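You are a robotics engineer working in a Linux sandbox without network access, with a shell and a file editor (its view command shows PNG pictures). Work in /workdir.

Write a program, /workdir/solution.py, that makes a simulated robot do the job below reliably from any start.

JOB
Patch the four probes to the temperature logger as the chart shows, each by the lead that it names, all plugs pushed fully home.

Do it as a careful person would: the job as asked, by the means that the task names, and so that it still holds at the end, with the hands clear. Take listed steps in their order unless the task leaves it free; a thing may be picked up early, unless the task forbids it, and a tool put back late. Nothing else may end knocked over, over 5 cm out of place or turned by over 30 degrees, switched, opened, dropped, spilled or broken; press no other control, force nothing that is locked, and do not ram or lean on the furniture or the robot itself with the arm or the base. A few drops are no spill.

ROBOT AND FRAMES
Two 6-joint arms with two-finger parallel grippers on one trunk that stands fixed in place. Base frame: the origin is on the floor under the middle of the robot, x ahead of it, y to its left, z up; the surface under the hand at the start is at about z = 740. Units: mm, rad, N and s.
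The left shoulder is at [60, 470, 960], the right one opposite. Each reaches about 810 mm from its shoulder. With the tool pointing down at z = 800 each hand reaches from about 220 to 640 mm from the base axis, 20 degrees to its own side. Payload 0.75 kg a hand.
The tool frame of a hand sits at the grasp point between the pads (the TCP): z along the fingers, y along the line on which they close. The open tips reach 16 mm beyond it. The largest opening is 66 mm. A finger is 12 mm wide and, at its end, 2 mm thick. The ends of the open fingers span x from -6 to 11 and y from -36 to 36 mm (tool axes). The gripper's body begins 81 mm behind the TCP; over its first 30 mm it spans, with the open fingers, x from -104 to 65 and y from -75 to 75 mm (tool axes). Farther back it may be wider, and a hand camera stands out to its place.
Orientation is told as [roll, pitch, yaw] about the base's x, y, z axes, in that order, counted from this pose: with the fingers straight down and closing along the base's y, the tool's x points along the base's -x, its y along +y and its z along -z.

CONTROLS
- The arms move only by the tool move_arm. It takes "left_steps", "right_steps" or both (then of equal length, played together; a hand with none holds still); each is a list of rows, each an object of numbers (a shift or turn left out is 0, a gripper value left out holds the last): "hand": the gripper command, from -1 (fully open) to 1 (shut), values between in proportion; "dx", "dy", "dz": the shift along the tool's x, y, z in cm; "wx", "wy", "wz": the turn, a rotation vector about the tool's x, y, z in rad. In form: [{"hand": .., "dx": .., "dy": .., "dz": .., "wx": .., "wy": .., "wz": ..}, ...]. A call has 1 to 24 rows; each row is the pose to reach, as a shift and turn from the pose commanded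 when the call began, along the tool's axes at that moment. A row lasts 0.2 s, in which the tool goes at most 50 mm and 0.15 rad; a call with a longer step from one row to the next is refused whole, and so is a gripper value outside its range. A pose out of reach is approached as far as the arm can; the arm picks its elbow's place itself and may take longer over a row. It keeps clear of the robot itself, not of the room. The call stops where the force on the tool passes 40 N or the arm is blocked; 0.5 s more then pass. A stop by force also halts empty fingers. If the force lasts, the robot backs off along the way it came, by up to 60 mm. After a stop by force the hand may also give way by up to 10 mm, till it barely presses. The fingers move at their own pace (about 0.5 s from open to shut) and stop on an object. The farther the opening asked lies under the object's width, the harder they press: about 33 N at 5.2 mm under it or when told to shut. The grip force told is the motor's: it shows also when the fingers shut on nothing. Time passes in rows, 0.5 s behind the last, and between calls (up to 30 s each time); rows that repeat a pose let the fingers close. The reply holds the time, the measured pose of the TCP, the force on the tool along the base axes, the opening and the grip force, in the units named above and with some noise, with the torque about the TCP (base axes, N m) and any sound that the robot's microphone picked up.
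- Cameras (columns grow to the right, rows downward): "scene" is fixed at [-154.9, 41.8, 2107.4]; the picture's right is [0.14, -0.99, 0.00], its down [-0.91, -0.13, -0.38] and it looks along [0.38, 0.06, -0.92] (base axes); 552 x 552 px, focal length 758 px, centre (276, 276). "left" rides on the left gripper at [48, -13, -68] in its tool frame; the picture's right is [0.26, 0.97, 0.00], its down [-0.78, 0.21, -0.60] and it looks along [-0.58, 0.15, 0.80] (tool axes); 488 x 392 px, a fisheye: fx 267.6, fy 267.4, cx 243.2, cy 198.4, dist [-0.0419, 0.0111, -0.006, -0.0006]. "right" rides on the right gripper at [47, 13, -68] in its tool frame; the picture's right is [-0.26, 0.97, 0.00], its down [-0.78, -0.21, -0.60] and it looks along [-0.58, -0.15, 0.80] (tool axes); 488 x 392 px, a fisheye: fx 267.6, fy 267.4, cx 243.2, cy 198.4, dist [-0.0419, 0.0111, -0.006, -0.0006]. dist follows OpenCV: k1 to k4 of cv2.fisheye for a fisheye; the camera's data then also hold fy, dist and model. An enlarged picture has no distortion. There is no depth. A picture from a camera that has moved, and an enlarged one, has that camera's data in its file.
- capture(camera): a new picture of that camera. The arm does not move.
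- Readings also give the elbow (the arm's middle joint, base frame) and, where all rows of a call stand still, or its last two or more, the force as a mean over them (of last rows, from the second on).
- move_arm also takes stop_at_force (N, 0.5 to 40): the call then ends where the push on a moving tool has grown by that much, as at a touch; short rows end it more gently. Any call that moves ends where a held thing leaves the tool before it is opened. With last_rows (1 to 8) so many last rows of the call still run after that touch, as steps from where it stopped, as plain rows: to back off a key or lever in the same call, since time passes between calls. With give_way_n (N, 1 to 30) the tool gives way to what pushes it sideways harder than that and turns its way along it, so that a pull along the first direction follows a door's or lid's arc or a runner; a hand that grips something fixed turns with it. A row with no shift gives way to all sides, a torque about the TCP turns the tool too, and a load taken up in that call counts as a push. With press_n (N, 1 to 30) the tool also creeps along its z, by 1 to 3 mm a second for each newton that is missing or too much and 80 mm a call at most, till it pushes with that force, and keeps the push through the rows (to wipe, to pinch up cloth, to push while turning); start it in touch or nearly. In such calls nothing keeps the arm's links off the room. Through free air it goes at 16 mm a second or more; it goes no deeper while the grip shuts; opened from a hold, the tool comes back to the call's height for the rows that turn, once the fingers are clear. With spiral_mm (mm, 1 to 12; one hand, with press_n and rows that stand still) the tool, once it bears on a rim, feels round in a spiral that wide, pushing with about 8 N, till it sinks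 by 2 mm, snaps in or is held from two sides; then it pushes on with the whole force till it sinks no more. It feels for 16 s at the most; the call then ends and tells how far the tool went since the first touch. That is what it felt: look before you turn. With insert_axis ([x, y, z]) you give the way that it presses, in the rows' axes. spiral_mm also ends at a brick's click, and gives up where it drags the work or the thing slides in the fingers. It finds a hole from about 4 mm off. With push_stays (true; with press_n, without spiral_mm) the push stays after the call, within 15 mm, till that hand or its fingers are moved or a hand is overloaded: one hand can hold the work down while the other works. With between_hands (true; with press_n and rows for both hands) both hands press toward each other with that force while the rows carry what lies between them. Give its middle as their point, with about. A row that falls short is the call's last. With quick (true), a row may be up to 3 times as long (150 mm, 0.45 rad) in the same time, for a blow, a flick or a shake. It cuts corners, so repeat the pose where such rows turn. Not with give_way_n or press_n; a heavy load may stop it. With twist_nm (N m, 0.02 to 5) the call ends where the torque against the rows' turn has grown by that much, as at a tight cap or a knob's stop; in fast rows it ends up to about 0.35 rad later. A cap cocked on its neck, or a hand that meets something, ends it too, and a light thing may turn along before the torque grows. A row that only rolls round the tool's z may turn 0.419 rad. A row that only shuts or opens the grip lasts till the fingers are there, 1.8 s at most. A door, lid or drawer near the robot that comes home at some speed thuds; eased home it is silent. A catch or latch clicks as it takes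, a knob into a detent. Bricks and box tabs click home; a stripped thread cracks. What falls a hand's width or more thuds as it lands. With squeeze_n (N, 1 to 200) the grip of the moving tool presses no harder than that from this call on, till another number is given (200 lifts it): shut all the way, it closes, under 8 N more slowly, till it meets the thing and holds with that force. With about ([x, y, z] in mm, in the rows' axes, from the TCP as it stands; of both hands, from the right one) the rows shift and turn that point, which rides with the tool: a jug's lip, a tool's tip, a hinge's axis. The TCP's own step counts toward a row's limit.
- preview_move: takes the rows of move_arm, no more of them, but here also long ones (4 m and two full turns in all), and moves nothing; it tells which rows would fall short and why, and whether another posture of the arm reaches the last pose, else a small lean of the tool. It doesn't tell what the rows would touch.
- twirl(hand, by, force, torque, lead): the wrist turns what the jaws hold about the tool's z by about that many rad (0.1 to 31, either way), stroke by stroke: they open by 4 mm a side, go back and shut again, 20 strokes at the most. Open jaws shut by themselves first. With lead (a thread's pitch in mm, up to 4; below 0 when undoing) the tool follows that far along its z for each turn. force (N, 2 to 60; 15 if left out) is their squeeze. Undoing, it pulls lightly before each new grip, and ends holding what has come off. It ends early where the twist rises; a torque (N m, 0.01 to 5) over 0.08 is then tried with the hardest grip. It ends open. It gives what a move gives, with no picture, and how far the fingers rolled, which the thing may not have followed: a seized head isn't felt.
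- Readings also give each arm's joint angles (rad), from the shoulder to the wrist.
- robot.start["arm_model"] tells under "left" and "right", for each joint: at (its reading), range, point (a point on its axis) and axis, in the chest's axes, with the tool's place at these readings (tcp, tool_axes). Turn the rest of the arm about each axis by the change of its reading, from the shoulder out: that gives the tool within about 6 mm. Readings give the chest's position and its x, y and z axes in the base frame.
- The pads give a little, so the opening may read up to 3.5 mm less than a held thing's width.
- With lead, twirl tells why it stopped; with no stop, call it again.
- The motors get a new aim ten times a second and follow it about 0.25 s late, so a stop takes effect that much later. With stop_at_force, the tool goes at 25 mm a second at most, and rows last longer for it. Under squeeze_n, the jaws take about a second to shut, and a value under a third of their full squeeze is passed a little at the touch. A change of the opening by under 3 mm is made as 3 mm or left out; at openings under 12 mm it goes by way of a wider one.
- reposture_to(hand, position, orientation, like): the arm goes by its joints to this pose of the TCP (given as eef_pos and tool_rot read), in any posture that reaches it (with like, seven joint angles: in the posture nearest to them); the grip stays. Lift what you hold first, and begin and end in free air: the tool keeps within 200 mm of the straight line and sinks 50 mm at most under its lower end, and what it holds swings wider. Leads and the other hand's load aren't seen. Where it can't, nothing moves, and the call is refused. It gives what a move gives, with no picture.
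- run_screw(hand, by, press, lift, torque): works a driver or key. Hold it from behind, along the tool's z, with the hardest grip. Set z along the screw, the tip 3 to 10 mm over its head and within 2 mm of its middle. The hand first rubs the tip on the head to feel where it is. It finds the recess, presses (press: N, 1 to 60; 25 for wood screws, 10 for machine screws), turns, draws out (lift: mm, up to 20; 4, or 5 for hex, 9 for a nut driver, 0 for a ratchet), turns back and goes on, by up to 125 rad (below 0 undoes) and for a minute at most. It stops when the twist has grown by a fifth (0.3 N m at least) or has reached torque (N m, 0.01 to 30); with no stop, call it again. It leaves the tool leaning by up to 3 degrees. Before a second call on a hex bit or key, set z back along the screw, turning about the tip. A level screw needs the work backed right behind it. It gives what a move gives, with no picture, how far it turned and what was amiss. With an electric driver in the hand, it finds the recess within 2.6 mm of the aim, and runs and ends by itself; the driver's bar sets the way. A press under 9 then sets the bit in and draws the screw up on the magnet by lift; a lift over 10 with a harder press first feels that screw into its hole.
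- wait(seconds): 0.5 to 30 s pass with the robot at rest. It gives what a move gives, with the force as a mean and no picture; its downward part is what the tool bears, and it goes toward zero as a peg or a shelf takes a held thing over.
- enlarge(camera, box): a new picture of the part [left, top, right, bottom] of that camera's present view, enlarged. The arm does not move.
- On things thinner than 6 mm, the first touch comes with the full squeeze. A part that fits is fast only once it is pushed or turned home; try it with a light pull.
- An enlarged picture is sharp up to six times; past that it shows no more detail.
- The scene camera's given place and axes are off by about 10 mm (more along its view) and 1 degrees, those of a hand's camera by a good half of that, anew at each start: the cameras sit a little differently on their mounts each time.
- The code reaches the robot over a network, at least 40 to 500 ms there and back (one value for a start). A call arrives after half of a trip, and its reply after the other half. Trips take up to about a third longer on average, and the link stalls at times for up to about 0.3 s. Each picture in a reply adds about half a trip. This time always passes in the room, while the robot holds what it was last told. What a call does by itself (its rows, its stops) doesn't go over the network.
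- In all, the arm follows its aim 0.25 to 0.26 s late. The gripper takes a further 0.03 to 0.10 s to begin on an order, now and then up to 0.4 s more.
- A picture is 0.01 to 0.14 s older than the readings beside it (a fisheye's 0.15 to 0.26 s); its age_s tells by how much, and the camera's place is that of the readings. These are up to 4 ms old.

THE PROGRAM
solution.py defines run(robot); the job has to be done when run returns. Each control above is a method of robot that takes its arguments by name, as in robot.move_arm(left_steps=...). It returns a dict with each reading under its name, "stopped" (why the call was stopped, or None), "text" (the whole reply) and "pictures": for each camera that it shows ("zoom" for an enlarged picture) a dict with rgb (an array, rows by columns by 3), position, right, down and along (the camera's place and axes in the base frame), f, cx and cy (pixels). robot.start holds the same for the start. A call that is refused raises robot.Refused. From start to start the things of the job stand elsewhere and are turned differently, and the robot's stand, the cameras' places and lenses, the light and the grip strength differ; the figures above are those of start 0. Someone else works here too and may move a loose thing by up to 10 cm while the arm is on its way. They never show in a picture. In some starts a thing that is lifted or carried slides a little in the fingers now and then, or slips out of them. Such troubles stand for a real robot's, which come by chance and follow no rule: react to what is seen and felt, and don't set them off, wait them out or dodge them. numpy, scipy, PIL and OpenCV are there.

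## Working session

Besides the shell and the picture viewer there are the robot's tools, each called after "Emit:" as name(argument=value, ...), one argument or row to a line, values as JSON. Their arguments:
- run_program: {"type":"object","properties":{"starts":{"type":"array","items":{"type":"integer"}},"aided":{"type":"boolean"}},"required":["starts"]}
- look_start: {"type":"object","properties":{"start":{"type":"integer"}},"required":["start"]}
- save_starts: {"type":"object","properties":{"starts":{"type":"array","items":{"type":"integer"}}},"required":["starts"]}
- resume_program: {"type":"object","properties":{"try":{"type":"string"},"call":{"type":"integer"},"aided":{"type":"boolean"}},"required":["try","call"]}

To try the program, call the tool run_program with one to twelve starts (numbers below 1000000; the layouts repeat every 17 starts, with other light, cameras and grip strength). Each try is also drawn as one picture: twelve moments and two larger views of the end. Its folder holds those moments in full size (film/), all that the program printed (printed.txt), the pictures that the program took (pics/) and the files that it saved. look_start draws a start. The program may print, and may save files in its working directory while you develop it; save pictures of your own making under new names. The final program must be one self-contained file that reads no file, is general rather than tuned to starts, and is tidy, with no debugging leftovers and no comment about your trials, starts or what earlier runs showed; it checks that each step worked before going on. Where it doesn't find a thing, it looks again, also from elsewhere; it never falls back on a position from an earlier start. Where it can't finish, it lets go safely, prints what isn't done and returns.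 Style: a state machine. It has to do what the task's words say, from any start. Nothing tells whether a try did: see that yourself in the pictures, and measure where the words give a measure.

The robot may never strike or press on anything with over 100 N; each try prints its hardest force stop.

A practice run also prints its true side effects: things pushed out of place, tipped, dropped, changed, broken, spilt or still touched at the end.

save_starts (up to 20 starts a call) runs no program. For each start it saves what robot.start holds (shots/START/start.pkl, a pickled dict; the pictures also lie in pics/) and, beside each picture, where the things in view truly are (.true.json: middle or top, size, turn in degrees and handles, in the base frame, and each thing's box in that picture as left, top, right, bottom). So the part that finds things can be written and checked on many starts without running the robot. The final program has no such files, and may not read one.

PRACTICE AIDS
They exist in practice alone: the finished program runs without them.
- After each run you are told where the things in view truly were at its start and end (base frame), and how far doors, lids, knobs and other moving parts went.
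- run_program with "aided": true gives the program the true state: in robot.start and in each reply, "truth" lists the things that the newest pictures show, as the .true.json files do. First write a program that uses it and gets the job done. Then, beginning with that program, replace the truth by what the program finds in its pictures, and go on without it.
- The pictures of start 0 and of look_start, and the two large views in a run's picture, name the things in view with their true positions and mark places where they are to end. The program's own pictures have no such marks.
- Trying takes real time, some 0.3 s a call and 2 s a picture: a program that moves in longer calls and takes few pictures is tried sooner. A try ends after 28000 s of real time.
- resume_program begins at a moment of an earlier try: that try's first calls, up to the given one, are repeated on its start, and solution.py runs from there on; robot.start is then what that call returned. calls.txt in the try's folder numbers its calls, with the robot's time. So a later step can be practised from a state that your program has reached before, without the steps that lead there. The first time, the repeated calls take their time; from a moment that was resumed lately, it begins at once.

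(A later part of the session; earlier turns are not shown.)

```bash
cd /workdir && cat dev/build.py && wc src/*.py && sed -n 1,400p src/z_run.py
```

```text
import glob, sys, re
# build.py [final] [extra.py] [state.pkl]: solution.py = src parts (+ experiment); with "final" the logger is left out
args=sys.argv[1:]
parts=['/workdir/src/_head.py']+sorted(glob.glob('/workdir/src/[a-z]_*.py'))+[a for a in args if a.endswith('.py')]
text='\n\n'.join(open(f).read() for f in parts)
if 'final' in args:
    text=re.sub(r'^ *(log|note)\(.*\n','',text,flags=re.M)
else:
    import os
    resume=next((os.path.abspath(a) for a in args if a.endswith('.pkl')),None)
    text+=f'\n\nRESUME={resume!r}'+open('/workdir/dev/tail.py').read()
open('/workdir/solution.py','w').write(text)
compile(text,'solution.py','exec')
    17    100    684 src/_head.py
   189   1021   7962 src/a_geometry.py
    70    418   3397 src/b_kinematics.py
   174   1226   8443 src/c_models.py
   223   1425  11444 src/d_arm.py
   303   1918  15695 src/e_vision.py
    83    483   4310 src/f_chart.py
   202   1753  11355 src/g_plan.py
   808   5103  42338 src/z_run.py
  2069  13447 105628 total
# --------------------------------------------------------------------------- the job

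OPEN = FULL_GAP
HOLDING = (10.0, 15.8)      # the openings that the fingers read round one plug
HANDS_APART = 260.0
MOST_DRIFT = 30.0           # of what a hand sees, from one posture to another; beyond that a thing has been moved
MOST_MISSES = 4             # of a plug where it lies, before its lead is drawn elsewhere
MOST_SETBACKS = 24          # for one plug
GIVE_UP = 80                # setbacks in all
BAD_PICTURE = (ValueError, IndexError, cv2.error)       # what a fit raises where a picture holds nothing to fit
SEATED = 9.2                # mm of pin in the socket, as seen; a plug that has not latched stands out farther
# Forces into the socket, to the left and upward: a plug that sticks is rocked as the push grows.
PUSHES = [(1, 0, 0), (3, 0, 0), (6, 0, 0), (10, 0, 0), (13, 0, 0), (16, 0, 0), (18, 0, 0), (19, 0, -4), (20, 0, -7),
          (21, 0, 5), (22, 4, 0), (23, -4, 0), (24, 0, -7), (26, 0, 8), (28, 0, 0), (30, 0, 0)]
# How a pin's aim shifts while it keeps missing its hole.
SEARCH = 0.9 * np.array([0 * Y, 0 * Y, Z, Y, -Y, -Z, 2 * Z, -2 * Z, 2 * Y, -2 * Y])


class State(Enum):
    CALIBRATE = auto()
    FIND_BOXES = auto()
    READ_CHART = auto()
    MEASURE_SOCKETS = auto()
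    MATCH_VIEWS = auto()
    SURVEY = auto()
    APPROACH = auto()
    GRIP = auto()
    LIFT = auto()
    BRING = auto()
    ALIGN = auto()
    PUSH = auto()
    RELEASE = auto()
    LAY_DOWN = auto()
    DRAG = auto()
    RECOVER = auto()
    INSPECT = auto()
    REGRIP = auto()
    FINISH = auto()
    DONE = auto()


class End:
    """One end of a lead, and the socket that it is meant for."""

    def __init__(self, colour, pale, index):
        self.colour, self.pale, self.index, self.side = colour, pale, index, 1 if pale else -1
        self.arm = self.box = None          # the arm that reaches the socket, and the box's pose as it reads it
        self.sightings = {}                 # by arm, where the plug was last seen lying
        self.holder = self.held = None      # the arm that has the plug, and the plug's pose in its tool, as seen
        self.twist = 0.0                    # how far it is rolled there about its pin, beyond that pose
        self.tilt, self.roll = TILT, 0.0    # how the hand leans, and is rolled about the pin, to put it in
        self.grip, self.failed_grips = None, []
        self.setbacks = self.misses = 0     # in all, and while trying to grip it where it lies now
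        self.blocked = 0                    # pushes in a row in which the pin missed its hole
        self.under = None                   # the colour of a cord that was seen to lie over it
        self.in_the_way = False             # to be moved aside before another lead is put in
        self.home = False

    def __str__(self):
        return f"the {self.colour} plug for socket {self.index + 1} of the {'probe box' if self.pale else 'logger'}"

    @property
    def socket(self):
        return self.box @ frame(socket_place(self.index) + SEARCH[self.blocked % len(SEARCH)])

    @property
    def gripped(self):
        """The plug's pose in the tool, less the error with which that hand's camera sees it."""
        return frame(-self.holder.bias) @ self.held

    @property
    def plug(self):
        return self.holder.pose @ self.gripped

    @property
    def tip(self):
        """The pin's tip in the socket's frame."""
        return apply(inv(self.socket) @ self.plug, PIN_TIP)

    def sighting(self, arm):
        """Where an arm has seen the plug lying, or else the other arm."""
        return self.sightings.get(arm, next(iter(self.sightings.values())))

    def tool_at(self, standoff, height=0.0):
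        """The hand's pose that holds the pin square before its socket."""
        return raised(before(self.socket, standoff, self.roll), height) @ inv(self.gripped)

    @property
    def place(self):
        """Roughly where the plug is, if that is known."""
        if self.holder:
            return self.plug[:3, 3]
        if self.home:
            return apply(self.socket, -PLUG_HALF[0] * X)
        return next((pose[:3, 3] for pose in self.sightings.values()), None)


class Job:
    """Each state is a method that returns the next state, or raises Setback."""

    def __init__(self, robot):
        self.robot = robot
        self.left, self.right = self.arms = Arm(robot, "left"), Arm(robot, "right")
        self.labels, self.maps = {}, {}
        self.ends = []                      # all eight
        self.picks = []                     # the (end, arm) still to be gripped for the lead in hand
        self.end = None                     # the one being worked on
        self.setbacks = 0                   # in all
        self.stalls = 0                     # setbacks since the work last got on
        self.inspections = 0

    def run(self, state=State.CALIBRATE):
        while state is not State.DONE:
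            log(state.name, self.end)
            try:
                state = getattr(self, state.name.lower())()
            except (Setback, self.robot.Refused, *BAD_PICTURE) as trouble:
                log("SETBACK", trouble)
                state = self.after_setback(state, trouble)

    def after_setback(self, state, trouble):
        print(f"{state.name.lower()}: {trouble}")
        self.setbacks += 1
        self.stalls += 1
        if state is State.FINISH:
            return State.DONE
        if state.value < State.SURVEY.value:
            again = State.CALIBRATE if state is State.CALIBRATE else State.FIND_BOXES
            return again if self.setbacks < 5 else State.FINISH
        if self.end:
            self.end.setbacks += 1
            self.end.misses += state in (State.APPROACH, State.GRIP)
        if self.setbacks >= GIVE_UP:        # what the hands hold is then laid down
            for end in self.ends:
                end.setbacks = MOST_SETBACKS
        return State.RECOVER if self.setbacks < GIVE_UP + 6 else State.FINISH

    def other(self, arm):
        return self.right if arm is self.left else self.left

    def mate(self, end):
        return next(mate for mate in self.ends if mate.colour == end.colour and mate is not end)

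    def in_hand(self):
        return [end for end in self.ends if end.holder]

    def perch(self, arm, variant=0):
        """Where an arm waits, high over its half of the table, which its camera then overlooks."""
        x, y = arm.boxes[arm.side > 0].pose[:2, 3] if arm.boxes else (500, 70 + arm.side * 150)
        forward, outward = ((0, 0), (70, -90), (40, 110), (-30, -60))[variant % 4]
        return lookout(arm, np.array([max(x - 255 + forward, 185), y + arm.side * (100 + outward), 1130]), 0.12)

    # ---- getting to know the bench

    def calibrate(self):
        """Find out how each camera sits on its hand, by the look of the fingers."""
        best = {arm: 0.0 for arm in self.arms}
        for x, y in ((280, 400), (250, 300), (330, 480)):
            arms = [arm for arm in self.arms if best[arm] < 0.9]
            if arms:
                go({arm: [tool_pose([x, arm.side * y, 940])] for arm in arms}, gap=50)
            for arm in arms:
                view = arm.look(apply(arm.pose, finger_outline(arm.gap)[:, 0]), 10)
                fit = fit_fingers(view)
                log("fingers", arm.name, fit.found.mean(), (inv(fit.pose) @ view.pose)[:3, 3])
                if fit.found.mean() > best[arm]:
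                    best[arm], arm.fix = fit.found.mean(), inv(arm.mount) @ inv(fit.pose) @ view.pose
                    note("fix", (arm.name, arm.fix))
        if min(best.values()) < 0.55:
            raise Setback("a camera does not show its fingers clearly")
        return State.FIND_BOXES

    def locate_box(self, arm, pale, guesses):
        """Look for a box at each guess in turn, and for its labels if they are not known yet."""
        for x, y in guesses:
            for _ in range(3):
                arm.go(lookout(arm, np.array([x - 160 + 15 * self.setbacks, y, 1000]), 0.55), gap=OPEN)
                rough = find_socket_row(arm.look(grid([x - 70, x + 70], [y - 200, y + 200], [780]), 15), pale)
                view = arm.look(apply(rough, grid([0], [-112, 112], [-12, 38])))
                fit = fit_sockets(view, rough, pale, [0.05] * 3 + [15] * 3, 2.5)
                box, rings = Box(fit.pose, pale), fit.found.sum() / len(socket_outline(0, pale))
                log("box", arm.name, pale, fit.pose[:3, 3], rings)
                if rings > 3.3:
                    self.labels[pale] = self.labels.get(pale) or label_shapes(view, box)
                    if self.labels[pale]:
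                        return box
                if rings < 1.5:
                    break
                x, y = fit.pose[:2, 3]
        return None

    def find_boxes(self):
        self.labels = {}
        for arm in self.arms:
            if arm.boxes:
                self.withdraw(arm)
        for arm in self.arms:
            pale, middle = arm.side > 0, 80 + arm.side * 160
            box = self.locate_box(arm, pale, [(510, middle + shift) for shift in (0, 150, -150)])
            if box is None:
                raise Setback(f"the {'probe box' if pale else 'logger'} is not to be seen")
            arm.boxes[pale] = box
            arm.go(self.perch(arm, 2))
        for arm in self.arms:
            known = self.other(arm).boxes[arm.side < 0]
            arm.boxes[known.pale] = self.locate_box(arm, known.pale, [known.pose[:2, 3]]) or known
            arm.go(self.perch(arm, 2))
        return State.READ_CHART

    def read_chart(self):
        middle = np.mean([box.pose[:3, 3] for box in self.left.boxes.values()], 0)
        for arm, aside, tilt in product(self.arms, (70, -40, 170), (1.1, 1.25)):
            arm.go(lookout(arm, np.array([middle[0] - 140, middle[1] + arm.side * aside, 1090]), tilt))
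            view = arm.look(grid([middle[0] + 230], middle[1] + np.array([-330, 380]), [800, 1020]))
            rows = find_chart_rows(view)
            if rows:
                corners = on_chart(rows[1], (-1.2, 1.7), (-0.8, 3.6)).reshape(-1, 2)
                view = arm.look(view.eye + 500 * view.rays(corners))
            patches = read_chart(view, [self.labels[True], self.labels[False]])
            arm.go(self.perch(arm, 2))
            if patches:
                print("chart:", ", ".join(f"probe {a + 1} - {name} - CH {b + 1}" for name, (a, b) in patches.items()))
                self.ends = [End(colour, pale, index) for colour, sockets in patches.items()
                             for pale, index in zip((True, False), sockets)]
                return State.MEASURE_SOCKETS
        raise Setback("the chart cannot be read")

    def measure_sockets(self):
        """Give each socket an arm that reaches it, and let that arm see it from where it will work."""
        for end in self.ends:
            ways = []
            for arm, tilt in product(self.arms, TILTS[1:]):
                socket = arm.boxes[end.pale].socket(end.index)
                roll = insertion_roll(arm, frame(8 * X) @ socket, end.pale, as_carried(ALONG, tilt))
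                if roll is not None:
                    ways.append((abs(roll) + 0.5 * (arm.side != end.side) + tilt, arm, tilt, roll))
            if not ways:
                raise Setback(f"no arm reaches the socket of {end}")
            _, end.arm, end.tilt, end.roll = min(ways, key=lambda way: way[0])
            end.box = end.arm.boxes[end.pale].pose
        for arm in self.arms:
            for end in sorted((end for end in self.ends if end.arm is arm), key=lambda end: -end.socket[1, 3]):
                arm.go(raised(before(end.socket, 40, end.roll), 15) @ grip_pose(tilt=end.tilt), gap=OPEN)
                view = arm.look(apply(end.socket, grid([0], [-PITCH, PITCH], [0])), 22)
                steps = np.arange(-25, 25.1, 1.0)
                _, rough = best_shift(view, 100 * np.log(view.rgb + 30), socket_outline(end.index, end.pale), end.box,
                                      grid([-5, 0, 5], steps, steps), 0.8 * pixel_scale(view, end.socket[:3, 3]))
                near = [index for index in range(4) if abs(index - end.index) < 2]
                fit = fit_sockets(view, rough, end.pale, [0.03] * 3 + [8] * 3, 2, near)
                log("socket", end, arm.name, end.roll, (fit.pose - end.box)[:3, 3], np.degrees(rotvec(fit.pose)), fit.found.mean(), len(fit.found))
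                if fit.found.mean() < 0.7:
                    raise Setback(f"the socket of {end} is not to be seen")
                end.box = fit.pose
            arm.go(self.perch(arm, 1))
        return State.MATCH_VIEWS

    def match_views(self):
        """Make the views from afar agree with those from close by, where errors of angle count for less."""
        for arm in self.arms:
            pale = arm.side > 0
            sockets = {socket_place(end.index)[1]: end.socket[:3, 3] for end in self.ends
                       if end.arm is arm and end.pale == pale}
            if len(sockets) > 1:
                along, middle = np.polyfit(list(sockets), list(sockets.values()), 1)
                shift, upright = middle - arm.boxes[pale].pose[:3, 3], turn(np.arctan2(-along[0], along[1]) * Z)
                arm.boxes = {box.pale: Box(frame(box.pose[:3, 3] + shift) @ upright, box.pale)
                             for box in arm.boxes.values()}
            row = [socket_place(0), socket_place(3)]
            for variant in (1, 2, 3):
                view = arm.look(apply(arm.boxes[pale].pose, row), 70)
                fit = fit_sockets(view, find_socket_row(view, pale), pale, [0.05] * 3 + [15] * 3, 2.5)
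                rays = [unit(apply(inv(view.pose) @ pose, row)) for pose in (arm.boxes[pale].pose, fit.pose)]
                skew = Rotation.align_vectors(*rays)[0]
                log("skew", arm.name, fit.found.mean(), len(fit.found), np.degrees(skew.as_rotvec()), (fit.pose - arm.boxes[pale].pose)[:3, 3])
                if fit.found.sum() > 2.5 * len(socket_outline(0, pale)) and skew.magnitude() < 0.15:
                    arm.skew = frame(axes=skew.as_matrix())
                    break
                arm.go(self.perch(arm, variant + 1))
        return State.SURVEY

    # ---- taking up a lead

    def map_table(self, arms, variant):
        """Look at the table from above and note where each loose plug lies."""
        go({arm: [self.perch(arm, variant)] for arm in arms}, gap=OPEN)
        for arm in arms:
            face, y = arm.boxes[arm.side > 0].pose[0, 3], arm.pose[1, 3]
            views = [arm.look(grid([face - 310, face + 40], y + half, [TABLE_Z]), 0, arm.skew)
                     for half in np.array([(-280, 15), (-15, 280)])]
            self.maps[arm] = TableMap(views, (face - 370, y - 340), (face + 140, y + 340), arm.table + 7,
                                      arm.boxes.values())
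        for colour in COLOURS:
            lead = [end for end in self.ends if end.colour == colour]
            loose = [end for end in lead if not end.home and not end.holder]
            found = []
            plugs = [(arm, plug) for arm in arms for plug in self.maps[arm].plugs(colour)]
            for arm, (pose, _) in sorted(plugs, key=lambda seen: -seen[1].score):
                sight = unit(pose[:3, 3] - self.maps[arm].eye)
                if any(norm(np.cross(sight, end.place - pose[:3, 3])) < 40 for end in lead if end not in loose):
                    continue
                same = [seen for seen in found if any(gap_between(pose, other)[0] < 50 for other in seen.values())]
                if same:
                    same[0].setdefault(arm, pose)
                else:
                    found.append({arm: pose})
            found = sorted(found[:len(loose)], key=lambda seen: -next(iter(seen.values()))[1, 3])
            if len(found) == 1 and len(loose) == 2:
                found = found + [{}] if next(iter(found[0].values()))[1, 0] > 0 else [{}] + found
            for end, seen in zip(loose, found + [{}, {}]):
                end.sightings = seen

    def grip_for(self, end, arm, drift=np.zeros(3), **more):
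        """The best grip of an arm on a plug where it was last seen; None if it is out of sight or reach.

        The boxes now seem shifted by drift. After each miss they are given more room.
        """
        if not end.sightings:
            return None
        shift = frame(drift + end.misses * np.array([-3, 0, 2]))
        boxes = {pale: Box(shift @ box.pose, pale) for pale, box in arm.boxes.items()}
        seated = [boxes[other.pale].plug_in(other.index) for other in self.ends if other.home]

        @lru_cache(maxsize=None)
        def suits(along, tilt):
            return arm is not end.arm or insertion_roll(arm, end.socket, end.pale, as_carried(along, tilt)) is not None

        return plan_grip(arm, end.sighting(arm), end.side, [*boxes.values(), *seated], suits, **more)

    def hands_for(self, ends):
        """Pairs of a plug and an arm that can grip it, each arm once at most."""
        picks = []
        for end in ends:
            first = end.arm if self.mate(end).home else self.arms[end.side < 0]
            free = [arm for arm in (first, self.other(first)) if arm not in [pick[1] for pick in picks]]
            picks += [(end, arm) for arm in free if self.grip_for(end, arm)][:1]
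        return picks

    def loop(self, arm, colour):
        """Where a lead will lie once it is in its sockets, as an arm reads it."""
        sockets = [arm.boxes[end.pale].socket(end.index) for end in self.ends if end.colour == colour]
        return loop_between(sockets[0][:3, 3], sockets[1][:3, 3])

    def lies_under(self, end, colour):
        """Whether a loose plug would be hard to get at once another lead is in; near a box the hand needs more room."""
        arm = self.arms[end.side < 0]
        if end.colour == colour or not end.sightings:
            return False
        place = end.sighting(arm)[:3, 3]
        room = norm((self.loop(arm, colour) - place)[:, :2], axis=1).min()
        return room < np.interp(arm.clearance(place[None]), (CRAMPED - 10, CRAMPED + 10, 2 * CRAMPED), (125, 55, 36))

    def rank(self, colour, loose):
        """First comes a lead that is not buried, then one that is begun, lies on top, covers no plug, is far ahead."""
        lead, others = [end for end in self.ends if end.colour == colour], {end.colour for end in loose} - {colour}
        above = sum(any(table_map.lies_over(other, colour) for table_map in self.maps.values()) for other in others)
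        return (max(end.setbacks for end in lead) // 8, any(end.under in others for end in lead),
                not any(end.home for end in lead), above, sum(self.lies_under(end, colour) for end in loose),
                -max([end.place[0] for end in lead if end.sightings], default=0))

    def survey(self):
        """Choose the next lead, and the hands that take its plugs or first move one that is in its way."""
        self.end, self.stalls, self.picks = None, 0, []
        loose = [end for end in self.ends if not end.home and end.setbacks < MOST_SETBACKS]
        if not loose:
            return State.INSPECT
        for variant in range(4):
            self.map_table(self.arms, variant)
            log("seen", [(end.colour[0], end.side, end.place.round() if end.sightings else None) for end in loose])
            colour = min(sorted({end.colour for end in loose}), key=lambda colour: self.rank(colour, loose))
            log("ranks", [(c[0], *map(int, self.rank(c, loose)[:5])) for c in {end.colour for end in loose}])
            lead = [end for end in loose if end.colour == colour]
            if all(end.sightings for end in lead):
                break
        for end in loose:
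            end.in_the_way = end.setbacks < 3 and self.lies_under(end, colour)
        for end in lead:
            if end.misses >= MOST_MISSES or not any(self.grip_for(end, arm) for arm in self.arms):
                self.end = end
                return State.DRAG
        self.picks = self.hands_for([end for end in loose if end.in_the_way])[:1] or self.hands_for(lead)
        return State.APPROACH

    def see_lying(self, arm, end, span, depth):
        """Find a lying plug anew, about where it was last seen. Returns the hand's pose for its grip."""
        plug = end.sighting(arm)
        for span in (span, span + 9):
            view = arm.look(plug[:3, 3], 26 + 2 * span)
            fit = fit_lying_plug(view, end.colour, plug, span, depth)
            log("lying", fit.pose[:3, 3], np.degrees(Rotation.from_matrix(fit.pose[:3, :3]).as_euler("xyz")))
            if made_out(view, end.colour, fit):
                end.sightings = {arm: fit.pose}
                self.check_uncovered(end, view, fit.pose)
                return levelled(fit.pose) @ end.grip.tool
        raise Setback(f"{end} is no longer where it was")

    def check_uncovered(self, end, view, pose):
        """A cord that is gripped along with a plug would be pulled out of its socket."""
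        end.under = crossing_cord(view, end.colour, pose)
        if end.under and end.setbacks < MOST_SETBACKS / 3:
            end.misses = MOST_MISSES
```

Emit:
run_program(
  starts=[2001,2002,2003,2004,2005,2006,2007,2008,2009,2010,2011,2012],
)

```text
start 2001: the program ran to its end; ended at 615 s after 456 calls; force stops 0; side effects: none; picture: runs/030_start2001/film.png
truly, at the start (base frame, mm): yellow lead middle [413.0, 72.0, 743.0]; yellow plug middle [407.0, 341.0, 747.0], turned -87.0 degrees; yellow plug middle [418.0, -197.0, 747.0], turned 7.0 degrees; red lead middle [372.0, -35.0, 744.0]; red plug middle [365.0, 233.0, 747.0], turned -31.0 degrees; red plug middle [383.0, -304.0, 747.0], turned -127.0 degrees; blue lead middle [493.0, 102.0, 743.0]; blue plug middle [531.0, 369.0, 747.0], turned -34.0 degrees; blue plug middle [455.0, -165.0, 747.0], turned -124.0 degrees; green lead middle [404.0, 142.0, 743.0]; green plug middle [458.0, 406.0, 747.0], turned 83.0 degrees; green plug middle [348.0, -122.0, 747.0], turned 39.0 degrees
truly, at the end (base frame, mm): yellow lead middle [422.0, 55.0, 763.0]; yellow plug middle [517.0, 259.0, 786.0], turned -130.0 degrees; yellow plug middle [517.0, -143.0, 785.0], turned -5.0 degrees; red lead middle [405.0, 73.0, 760.0]; red plug middle [518.0, 203.0, 785.0], turned -91.0 degrees; red plug middle [518.0, -31.0, 785.0], turned -76.0 degrees; blue lead middle [417.0, -7.0, 759.0]; blue plug middle [518.0, 147.0, 785.0], turned 166.0 degrees; blue plug middle [518.0, -199.0, 785.0], turned 116.0 degrees; green lead middle [383.0, 17.0, 760.0]; green plug middle [518.0, 91.0, 785.0], turned -5.0 degrees; green plug middle [518.0, -87.0, 785.0], turned 35.0 degrees
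chart: probe 1 - yellow - CH 3, probe 2 - red - CH 1, probe 3 - blue - CH 4, probe 4 - green - CH 2
all eight plugs are home

start 2002: the program ran to its end; ended at 620 s after 546 calls; force stops 0; side effects: none; picture: runs/030_start2002/film.png
truly, at the start (base frame, mm): yellow lead middle [510.0, 249.0, 744.0]; yellow plug middle [567.0, 513.0, 747.0], turned 155.0 degrees; yellow plug middle [433.0, -10.0, 747.0], turned -107.0 degrees; red lead middle [357.0, 141.0, 743.0]; red plug middle [351.0, 410.0, 747.0], turned -158.0 degrees; red plug middle [364.0, -129.0, 747.0], turned -132.0 degrees; blue lead middle [417.0, 48.0, 743.0]; blue plug middle [438.0, 317.0, 747.0], turned -18.0 degrees; blue plug middle [397.0, -221.0, 747.0], turned -134.0 degrees; green lead middle [460.0, 117.0, 743.0]; green plug middle [480.0, 386.0, 747.0], turned -119.0 degrees; green plug middle [439.0, -152.0, 747.0], turned 71.0 degrees
truly, at the end (base frame, mm): yellow lead middle [474.0, 214.0, 764.0]; yellow plug middle [567.0, 409.0, 785.0], turned -92.0 degrees; yellow plug middle [567.0, 7.0, 785.0], turned -87.0 degrees; red lead middle [437.0, 249.0, 761.0]; red plug middle [568.0, 353.0, 785.0], turned -128.0 degrees; red plug middle [568.0, 119.0, 785.0], turned -70.0 degrees; blue lead middle [457.0, 126.0, 757.0]; blue plug middle [568.0, 297.0, 785.0], turned 68.0 degrees; blue plug middle [567.0, -49.0, 785.0], turned -82.0 degrees; green lead middle [435.0, 168.0, 760.0]; green plug middle [568.0, 241.0, 785.0], turned -164.0 degrees; green plug middle [568.0, 63.0, 785.0], turned 85.0 degrees
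chart: probe 1 - yellow - CH 3, probe 2 - red - CH 1, probe 3 - blue - CH 4, probe 4 - green - CH 2
inspect: the blue plug for socket 4 of the logger is not home
push: the blue plug for socket 4 of the logger did not go home
all eight plugs are home

start 2003: the program ran to its end; ended at 502 s after 382 calls; force stops 0; side effects: none; picture: runs/030_start2003/film.png
truly, at the start (base frame, mm): yellow lead middle [361.0, 58.0, 743.0]; yellow plug middle [369.0, 328.0, 747.0], turned -32.0 degrees; yellow plug middle [353.0, -212.0, 747.0], turned -39.0 degrees; red lead middle [238.0, -107.0, 743.0]; red plug middle [252.0, 162.0, 747.0], turned -142.0 degrees; red plug middle [224.0, -376.0, 747.0], turned -144.0 degrees; blue lead middle [447.0, -31.0, 743.0]; blue plug middle [442.0, 239.0, 747.0], turned -25.0 degrees; blue plug middle [452.0, -301.0, 747.0], turned -115.0 degrees; green lead middle [283.0, 59.0, 743.0]; green plug middle [262.0, 328.0, 747.0], turned 179.0 degrees; green plug middle [303.0, -210.0, 747.0], turned -94.0 degrees; patch chart middle [730.0, 165.0, 903.0], turned -82.0 degrees
truly, at the end (base frame, mm): yellow lead middle [375.0, 57.0, 764.0]; yellow plug middle [468.0, 259.0, 785.0], turned -118.0 degrees; yellow plug middle [467.0, -143.0, 786.0], turned 24.0 degrees; red lead middle [337.0, 99.0, 762.0]; red plug middle [468.0, 203.0, 785.0], turned -156.0 degrees; red plug middle [467.0, -31.0, 786.0], turned -14.0 degrees; blue lead middle [359.0, -32.0, 758.0]; blue plug middle [468.0, 147.0, 785.0], turned 103.0 degrees; blue plug middle [467.0, -199.0, 785.0], turned 18.0 degrees; green lead middle [333.0, 17.0, 759.0]; green plug middle [468.0, 91.0, 785.0], turned -142.0 degrees; green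 plug middle [468.0, -87.0, 785.0], turned 106.0 degrees
chart: probe 1 - yellow - CH 3, probe 2 - red - CH 1, probe 3 - blue - CH 4, probe 4 - green - CH 2
align: the yellow plug for socket 3 of the logger does not line up with its socket
all eight plugs are home

start 2004: the program ran to its end; ended at 520 s after 460 calls; force stops 0; side effects: none; picture: runs/030_start2004/film.png
truly, at the start (base frame, mm): yellow lead middle [401.0, 117.0, 743.0]; yellow plug middle [362.0, 384.0, 747.0], turned 1.0 degrees; yellow plug middle [440.0, -150.0, 747.0], turned 30.0 degrees; red lead middle [341.0, -120.0, 743.0]; red plug middle [296.0, 146.0, 747.0], turned 102.0 degrees; red plug middle [383.0, -385.0, 747.0], turned -84.0 degrees; blue lead middle [460.0, -32.0, 743.0]; blue plug middle [451.0, 238.0, 747.0], turned 63.0 degrees; blue plug middle [469.0, -301.0, 747.0], turned 129.0 degrees; green lead middle [347.0, -20.0, 743.0]; green plug middle [309.0, 240.0, 747.0], turned -121.0 degrees; green plug middle [353.0, -277.0, 747.0], turned -100.0 degrees
truly, at the end (base frame, mm): yellow lead middle [377.0, 54.0, 760.0]; yellow plug middle [467.0, 258.0, 785.0], turned -126.0 degrees; yellow plug middle [467.0, -143.0, 786.0], turned -1.0 degrees; red lead middle [336.0, 91.0, 760.0]; red plug middle [467.0, 202.0, 785.0], turned -137.0 degrees; red plug middle [467.0, -31.0, 786.0], turned 7.0 degrees; blue lead middle [354.0, -30.0, 767.0]; blue plug middle [468.0, 147.0, 785.0], turned 172.0 degrees; blue plug middle [467.0, -199.0, 786.0], turned 10.0 degrees; green lead middle [334.0, 0.0, 759.0]; green plug middle [467.0, 91.0, 785.0], turned 157.0 degrees; green plug middle [468.0, -87.0, 785.0], turned 22.0 degrees
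chart: probe 1 - yellow - CH 3, probe 2 - red - CH 1, probe 3 - blue - CH 4, probe 4 - green - CH 2
align: the yellow plug for socket 3 of the logger does not line up with its socket
align: the blue plug for socket 3 of the probe box does not line up with its socket
all eight plugs are home

start 2005: the program ran to its end; ended at 596 s after 476 calls; force stops 0; side effects: none; picture: runs/030_start2005/film.png
truly, at the start (base frame, mm): yellow lead middle [460.0, 111.0, 743.0]; yellow plug middle [460.0, 377.0, 747.0], turned -59.0 degrees; yellow plug middle [471.0, -153.0, 747.0], turned -81.0 degrees; red lead middle [300.0, 51.0, 743.0]; red plug middle [232.0, 308.0, 747.0], turned -97.0 degrees; red plug middle [361.0, -207.0, 747.0], turned -91.0 degrees; blue lead middle [455.0, -31.0, 744.0]; blue plug middle [439.0, 235.0, 747.0], turned -57.0 degrees; blue plug middle [460.0, -298.0, 747.0], turned 112.0 degrees; green lead middle [286.0, 91.0, 744.0]; green plug middle [287.0, 362.0, 747.0], turned -59.0 degrees; green plug middle [289.0, -178.0, 747.0], turned -122.0 degrees; patch chart middle [743.0, 188.0, 903.0], turned -81.0 degrees
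truly, at the end (base frame, mm): yellow lead middle [373.0, 102.0, 763.0]; yellow plug middle [468.0, 308.0, 785.0], turned 170.0 degrees; yellow plug middle [467.0, -93.0, 786.0], turned -9.0 degrees; red lead middle [338.0, 130.0, 760.0]; red plug middle [467.0, 252.0, 785.0], turned 118.0 degrees; red plug middle [467.0, 19.0, 785.0], turned -78.0 degrees; blue lead middle [363.0, 25.0, 757.0]; blue plug middle [467.0, 197.0, 785.0], turned -109.0 degrees; blue plug middle [467.0, -149.0, 785.0], turned -14.0 degrees; green lead middle [344.0, 93.0, 759.0]; green plug middle [468.0, 141.0, 785.0], turned 91.0 degrees; green plug middle [467.0, -37.0, 785.0], turned 15.0 degrees
chart: probe 1 - yellow - CH 3, probe 2 - red - CH 1, probe 3 - blue - CH 4, probe 4 - green - CH 2
grip: the yellow plug for socket 3 of the logger had to be drawn away from the box first
grip: the fingers did not close on the blue plug for socket 3 of the probe box alone
all eight plugs are home

start 2006: the program ran to its end; ended at 678 s after 550 calls; force stops 0; side effects: none; picture: runs/030_start2006/film.png
truly, at the start (base frame, mm): yellow lead middle [466.0, 97.0, 744.0]; yellow plug middle [449.0, 367.0, 747.0], turned -80.0 degrees; yellow plug middle [476.0, -172.0, 747.0], turned 49.0 degrees; red lead middle [267.0, 88.0, 743.0]; red plug middle [263.0, 357.0, 747.0], turned -158.0 degrees; red plug middle [272.0, -182.0, 747.0], turned -133.0 degrees; blue lead middle [453.0, 17.0, 743.0]; blue plug middle [475.0, 284.0, 747.0], turned -24.0 degrees; blue plug middle [432.0, -250.0, 747.0], turned -84.0 degrees; green lead middle [358.0, 237.0, 743.0]; green plug middle [396.0, 504.0, 747.0], turned -116.0 degrees; green plug middle [321.0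, -30.0, 747.0], turned -84.0 degrees; patch chart middle [730.0, 271.0, 903.0], turned -83.0 degrees
truly, at the end (base frame, mm): yellow lead middle [376.0, 154.0, 760.0]; yellow plug middle [468.0, 359.0, 785.0], turned -168.0 degrees; yellow plug middle [467.0, -43.0, 786.0], turned -28.0 degrees; red lead middle [343.0, 157.0, 762.0]; red plug middle [468.0, 303.0, 785.0], turned -166.0 degrees; red plug middle [467.0, 69.0, 786.0], turned -85.0 degrees; blue lead middle [366.0, 79.0, 758.0]; blue plug middle [468.0, 247.0, 785.0], turned 93.0 degrees; blue plug middle [468.0, -99.0, 786.0], turned 5.0 degrees; green lead middle [333.0, 117.0, 759.0]; green plug middle [468.0, 191.0, 785.0], turned -73.0 degrees; green plug middle [467.0, 13.0, 786.0], turned -78.0 degrees
chart: probe 1 - yellow - CH 3, probe 2 - red - CH 1, probe 3 - blue - CH 4, probe 4 - green - CH 2
grip: the blue plug for socket 3 of the probe box had to be drawn away from the box first
align: the green plug for socket 2 of the logger does not line up with its socket
align: the green plug for socket 2 of the logger does not line up with its socket
grip: the blue cord lies over the yellow plug for socket 3 of the logger
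grip: the blue cord lies over the yellow plug for socket 3 of the logger
grip: the yellow plug for socket 3 of the logger had to be drawn away from the box first
all eight plugs are home

start 2007: the program ran to its end; ended at 718 s after 543 calls; force stops 2, the hardest at 43 N; side effects: none; picture: runs/030_start2007/film.png
truly, at the start (base frame, mm): yellow lead middle [360.0, 15.0, 743.0]; yellow plug middle [412.0, 276.0, 747.0], turned -71.0 degrees; yellow plug middle [311.0, -246.0, 747.0], turned -82.0 degrees; red lead middle [251.0, -71.0, 743.0]; red plug middle [275.0, 197.0, 747.0], turned -165.0 degrees; red plug middle [226.0, -340.0, 747.0], turned -139.0 degrees; blue lead middle [344.0, 40.0, 744.0]; blue plug middle [320.0, 308.0, 747.0], turned -19.0 degrees; blue plug middle [384.0, -223.0, 747.0], turned 10.0 degrees; green lead middle [335.0, 180.0, 744.0]; green plug middle [292.0, 446.0, 747.0], turned 87.0 degrees; green plug middle [385.0, -86.0, 747.0], turned -119.0 degrees
truly, at the end (base frame, mm): yellow lead middle [325.0, 53.0, 763.0]; yellow plug middle [417.0, 259.0, 786.0], turned 175.0 degrees; yellow plug middle [417.0, -143.0, 786.0], turned 5.0 degrees; red lead middle [331.0, 132.0, 762.0]; red plug middle [417.0, 204.0, 785.0], turned -78.0 degrees; red plug middle [418.0, -30.0, 785.0], turned 114.0 degrees; blue lead middle [316.0, -26.0, 758.0]; blue plug middle [418.0, 147.0, 785.0], turned -140.0 degrees; blue plug middle [417.0, -199.0, 785.0], turned 17.0 degrees; green lead middle [319.0, 49.0, 759.0]; green plug middle [418.0, 91.0, 785.0], turned 5.0 degrees; green plug middle [418.0, -87.0, 785.0], turned 30.0 degrees
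chart: probe 1 - yellow - CH 3, probe 2 - red - CH 1, probe 3 - blue - CH 4, probe 4 - green - CH 2
grip: a move was stopped (stopped in row 6 (left hand): the force on the tool passed its limit at 40 N (the readings are from after the stop); the commanded pose is now the measured one)
push: the yellow plug for socket 1 of the probe box did not go home
all eight plugs are home

start 2008: the program ran to its end; ended at 614 s after 451 calls; force stops 0; side effects: none; picture: runs/030_start2008/film.png
truly, at the start (base frame, mm): yellow lead middle [377.0, 152.0, 745.0]; yellow plug middle [406.0, 416.0, 747.0], turned -162.0 degrees; yellow plug middle [370.0, -110.0, 750.0], turned -15.0 degrees; red lead middle [260.0, -16.0, 743.0]; red plug middle [227.0, 252.0, 747.0], turned -152.0 degrees; red plug middle [293.0, -283.0, 747.0], turned -127.0 degrees; blue lead middle [395.0, -35.0, 743.0]; blue plug middle [458.0, 226.0, 747.0], turned -81.0 degrees; blue plug middle [331.0, -296.0, 747.0], turned -65.0 degrees; green lead middle [375.0, 152.0, 744.0]; green plug middle [331.0, 419.0, 747.0], turned 74.0 degrees; green plug middle [419.0, -114.0, 747.0], turned -121.0 degrees; patch chart middle [756.0, 220.0, 903.0], turned -85.0 degrees
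truly, at the end (base frame, mm): yellow lead middle [372.0, 105.0, 763.0]; yellow plug middle [467.0, 308.0, 785.0], turned -105.0 degrees; yellow plug middle [467.0, -93.0, 786.0], turned -27.0 degrees; red lead middle [342.0, 104.0, 761.0]; red plug middle [468.0, 253.0, 785.0], turned -123.0 degrees; red plug middle [467.0, 19.0, 785.0], turned -65.0 degrees; blue lead middle [369.0, 39.0, 757.0]; blue plug middle [468.0, 197.0, 785.0], turned -175.0 degrees; blue plug middle [467.0, -149.0, 785.0], turned -28.0 degrees; green lead middle [359.0, 73.0, 761.0]; green plug middle [468.0, 141.0, 785.0], turned 147.0 degrees; green plug middle [467.0, -37.0, 786.0], turned -3.0 degrees
chart: probe 1 - yellow - CH 3, probe 2 - red - CH 1, probe 3 - blue - CH 4, probe 4 - green - CH 2
all eight plugs are home

start 2009: the program ran to its end; ended at 550 s after 386 calls; force stops 0; side effects: none; picture: runs/030_start2009/film.png
truly, at the start (base frame, mm): yellow lead middle [344.0, -22.0, 743.0]; yellow plug middle [349.0, 248.0, 747.0], turned -31.0 degrees; yellow plug middle [339.0, -291.0, 747.0], turned -38.0 degrees; red lead middle [302.0, 128.0, 743.0]; red plug middle [344.0, 395.0, 747.0], turned 19.0 degrees; red plug middle [260.0, -138.0, 747.0], turned -99.0 degrees; blue lead middle [406.0, 62.0, 743.0]; blue plug middle [391.0, 331.0, 747.0], turned -23.0 degrees; blue plug middle [422.0, -207.0, 747.0], turned -113.0 degrees; green lead middle [251.0, -11.0, 743.0]; green plug middle [226.0, 258.0, 747.0], turned -159.0 degrees; green plug middle [276.0, -279.0, 747.0], turned 25.0 degrees
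truly, at the end (base frame, mm): yellow lead middle [375.0, 107.0, 764.0]; yellow plug middle [467.0, 309.0, 786.0], turned -174.0 degrees; yellow plug middle [467.0, -93.0, 786.0], turned -7.0 degrees; red lead middle [338.0, 148.0, 760.0]; red plug middle [468.0, 253.0, 785.0], turned -27.0 degrees; red plug middle [467.0, 19.0, 786.0], turned -72.0 degrees; blue lead middle [358.0, 17.0, 758.0]; blue plug middle [468.0, 197.0, 785.0], turned -128.0 degrees; blue plug middle [468.0, -149.0, 785.0], turned 78.0 degrees; green lead middle [333.0, 67.0, 761.0]; green plug middle [468.0, 141.0, 786.0], turned 170.0 degrees; green plug middle [468.0, -37.0, 785.0], turned 51.0 degrees
chart: probe 1 - yellow - CH 3, probe 2 - red - CH 1, probe 3 - blue - CH 4, probe 4 - green - CH 2
all eight plugs are home

start 2010: the program ran to its end; ended at 691 s after 457 calls; force stops 0; side effects: none; picture: runs/030_start2010/film.png
truly, at the start (base frame, mm): yellow lead middle [451.0, 21.0, 743.0]; yellow plug middle [448.0, 291.0, 747.0], turned -30.0 degrees; yellow plug middle [454.0, -249.0, 747.0], turned -36.0 degrees; red lead middle [305.0, -62.0, 743.0]; red plug middle [328.0, 206.0, 747.0], turned -164.0 degrees; red plug middle [281.0, -331.0, 747.0], turned -139.0 degrees; blue lead middle [411.0, 88.0, 743.0]; blue plug middle [404.0, 358.0, 747.0], turned -25.0 degrees; blue plug middle [417.0, -182.0, 747.0], turned -115.0 degrees; green lead middle [288.0, 27.0, 743.0]; green plug middle [297.0, 297.0, 747.0], turned -110.0 degrees; green plug middle [278.0, -242.0, 747.0], turned -78.0 degrees
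truly, at the end (base frame, mm): yellow lead middle [378.0, 56.0, 759.0]; yellow plug middle [468.0, 259.0, 785.0], turned 167.0 degrees; yellow plug middle [467.0, -143.0, 786.0], turned 11.0 degrees; red lead middle [338.0, 99.0, 759.0]; red plug middle [468.0, 203.0, 785.0], turned -16.0 degrees; red plug middle [468.0, -31.0, 785.0], turned 32.0 degrees; blue lead middle [357.0, -31.0, 759.0]; blue plug middle [468.0, 147.0, 785.0], turned -24.0 degrees; blue plug middle [468.0, -199.0, 786.0], turned 7.0 degrees; green lead middle [334.0, 21.0, 759.0]; green plug middle [468.0, 91.0, 785.0], turned -69.0 degrees; green plug middle [467.0, -87.0, 785.0], turned 34.0 degrees
chart: probe 1 - yellow - CH 3, probe 2 - red - CH 1, probe 3 - blue - CH 4, probe 4 - green - CH 2
align: the yellow plug for socket 3 of the logger does not line up with its socket
all eight plugs are home

start 2011: the program ran to its end; ended at 755 s after 511 calls; force stops 1, the hardest at 40 N; side effects: none; picture: runs/030_start2011/film.png
truly, at the start (base frame, mm): yellow lead middle [411.0, 170.0, 743.0]; yellow plug middle [341.0, 432.0, 747.0], turned -44.0 degrees; yellow plug middle [468.0, -92.0, 747.0], turned -30.0 degrees; red lead middle [268.0, 173.0, 743.0]; red plug middle [251.0, 442.0, 747.0], turned -156.0 degrees; red plug middle [285.0, -96.0, 747.0], turned -130.0 degrees; blue lead middle [410.0, 115.0, 744.0]; blue plug middle [417.0, 380.0, 747.0], turned -110.0 degrees; blue plug middle [388.0, -151.0, 747.0], turned 174.0 degrees; green lead middle [386.0, 55.0, 744.0]; green plug middle [353.0, 322.0, 747.0], turned 14.0 degrees; green plug middle [418.0, -211.0, 747.0], turned -106.0 degrees
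truly, at the end (base frame, mm): yellow lead middle [375.0, 102.0, 761.0]; yellow plug middle [467.0, 308.0, 785.0], turned -140.0 degrees; yellow plug middle [467.0, -92.0, 785.0], turned 0.0 degrees; red lead middle [347.0, 113.0, 759.0]; red plug middle [468.0, 253.0, 785.0], turned 61.0 degrees; red plug middle [467.0, 19.0, 785.0], turned -86.0 degrees; blue lead middle [365.0, 47.0, 761.0]; blue plug middle [467.0, 197.0, 785.0], turned 176.0 degrees; blue plug middle [467.0, -148.0, 786.0], turned -20.0 degrees; green lead middle [331.0, 60.0, 760.0]; green plug middle [467.0, 141.0, 785.0], turned -128.0 degrees; green plug middle [467.0, -37.0, 786.0], turned -20.0 degrees
chart: probe 1 - yellow - CH 3, probe 2 - red - CH 1, probe 3 - blue - CH 4, probe 4 - green - CH 2
grip: the yellow plug for socket 3 of the logger had to be drawn away from the box first
push: the red plug for socket 1 of the logger did not go home
align: the red plug for socket 1 of the logger does not line up with its socket
align: the red plug for socket 1 of the logger does not line up with its socket
all eight plugs are home

start 2012: the program ran to its end; ended at 677 s after 456 calls; force stops 0; side effects: none; picture: runs/030_start2012/film.png
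truly, at the start (base frame, mm): yellow lead middle [512.0, 185.0, 743.0]; yellow plug middle [527.0, 455.0, 747.0], turned -33.0 degrees; yellow plug middle [498.0, -84.0, 747.0], turned -40.0 degrees; red lead middle [361.0, 181.0, 743.0]; red plug middle [413.0, 446.0, 747.0], turned 180.0 degrees; red plug middle [309.0, -84.0, 747.0], turned -14.0 degrees; blue lead middle [374.0, 78.0, 743.0]; blue plug middle [371.0, 347.0, 747.0], turned -90.0 degrees; blue plug middle [377.0, -192.0, 747.0], turned 28.0 degrees; green lead middle [270.0, 25.0, 743.0]; green plug middle [272.0, 295.0, 747.0], turned -109.0 degrees; green plug middle [267.0, -245.0, 747.0], turned -77.0 degrees
truly, at the end (base frame, mm): yellow lead middle [429.0, 156.0, 760.0]; yellow plug middle [518.0, 359.0, 785.0], turned -139.0 degrees; yellow plug middle [517.0, -43.0, 786.0], turned -43.0 degrees; red lead middle [391.0, 204.0, 762.0]; red plug middle [518.0, 303.0, 785.0], turned 83.0 degrees; red plug middle [517.0, 69.0, 786.0], turned -15.0 degrees; blue lead middle [407.0, 68.0, 759.0]; blue plug middle [518.0, 247.0, 785.0], turned 166.0 degrees; blue plug middle [517.0, -99.0, 786.0], turned 6.0 degrees; green lead middle [381.0, 112.0, 759.0]; green plug middle [517.0, 191.0, 785.0], turned 117.0 degrees; green plug middle [518.0, 14.0, 785.0], turned -91.0 degrees
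chart: probe 1 - yellow - CH 3, probe 2 - red - CH 1, probe 3 - blue - CH 4, probe 4 - green - CH 2
align: the red plug for socket 2 of the probe box does not line up with its socket
all eight plugs are home
```

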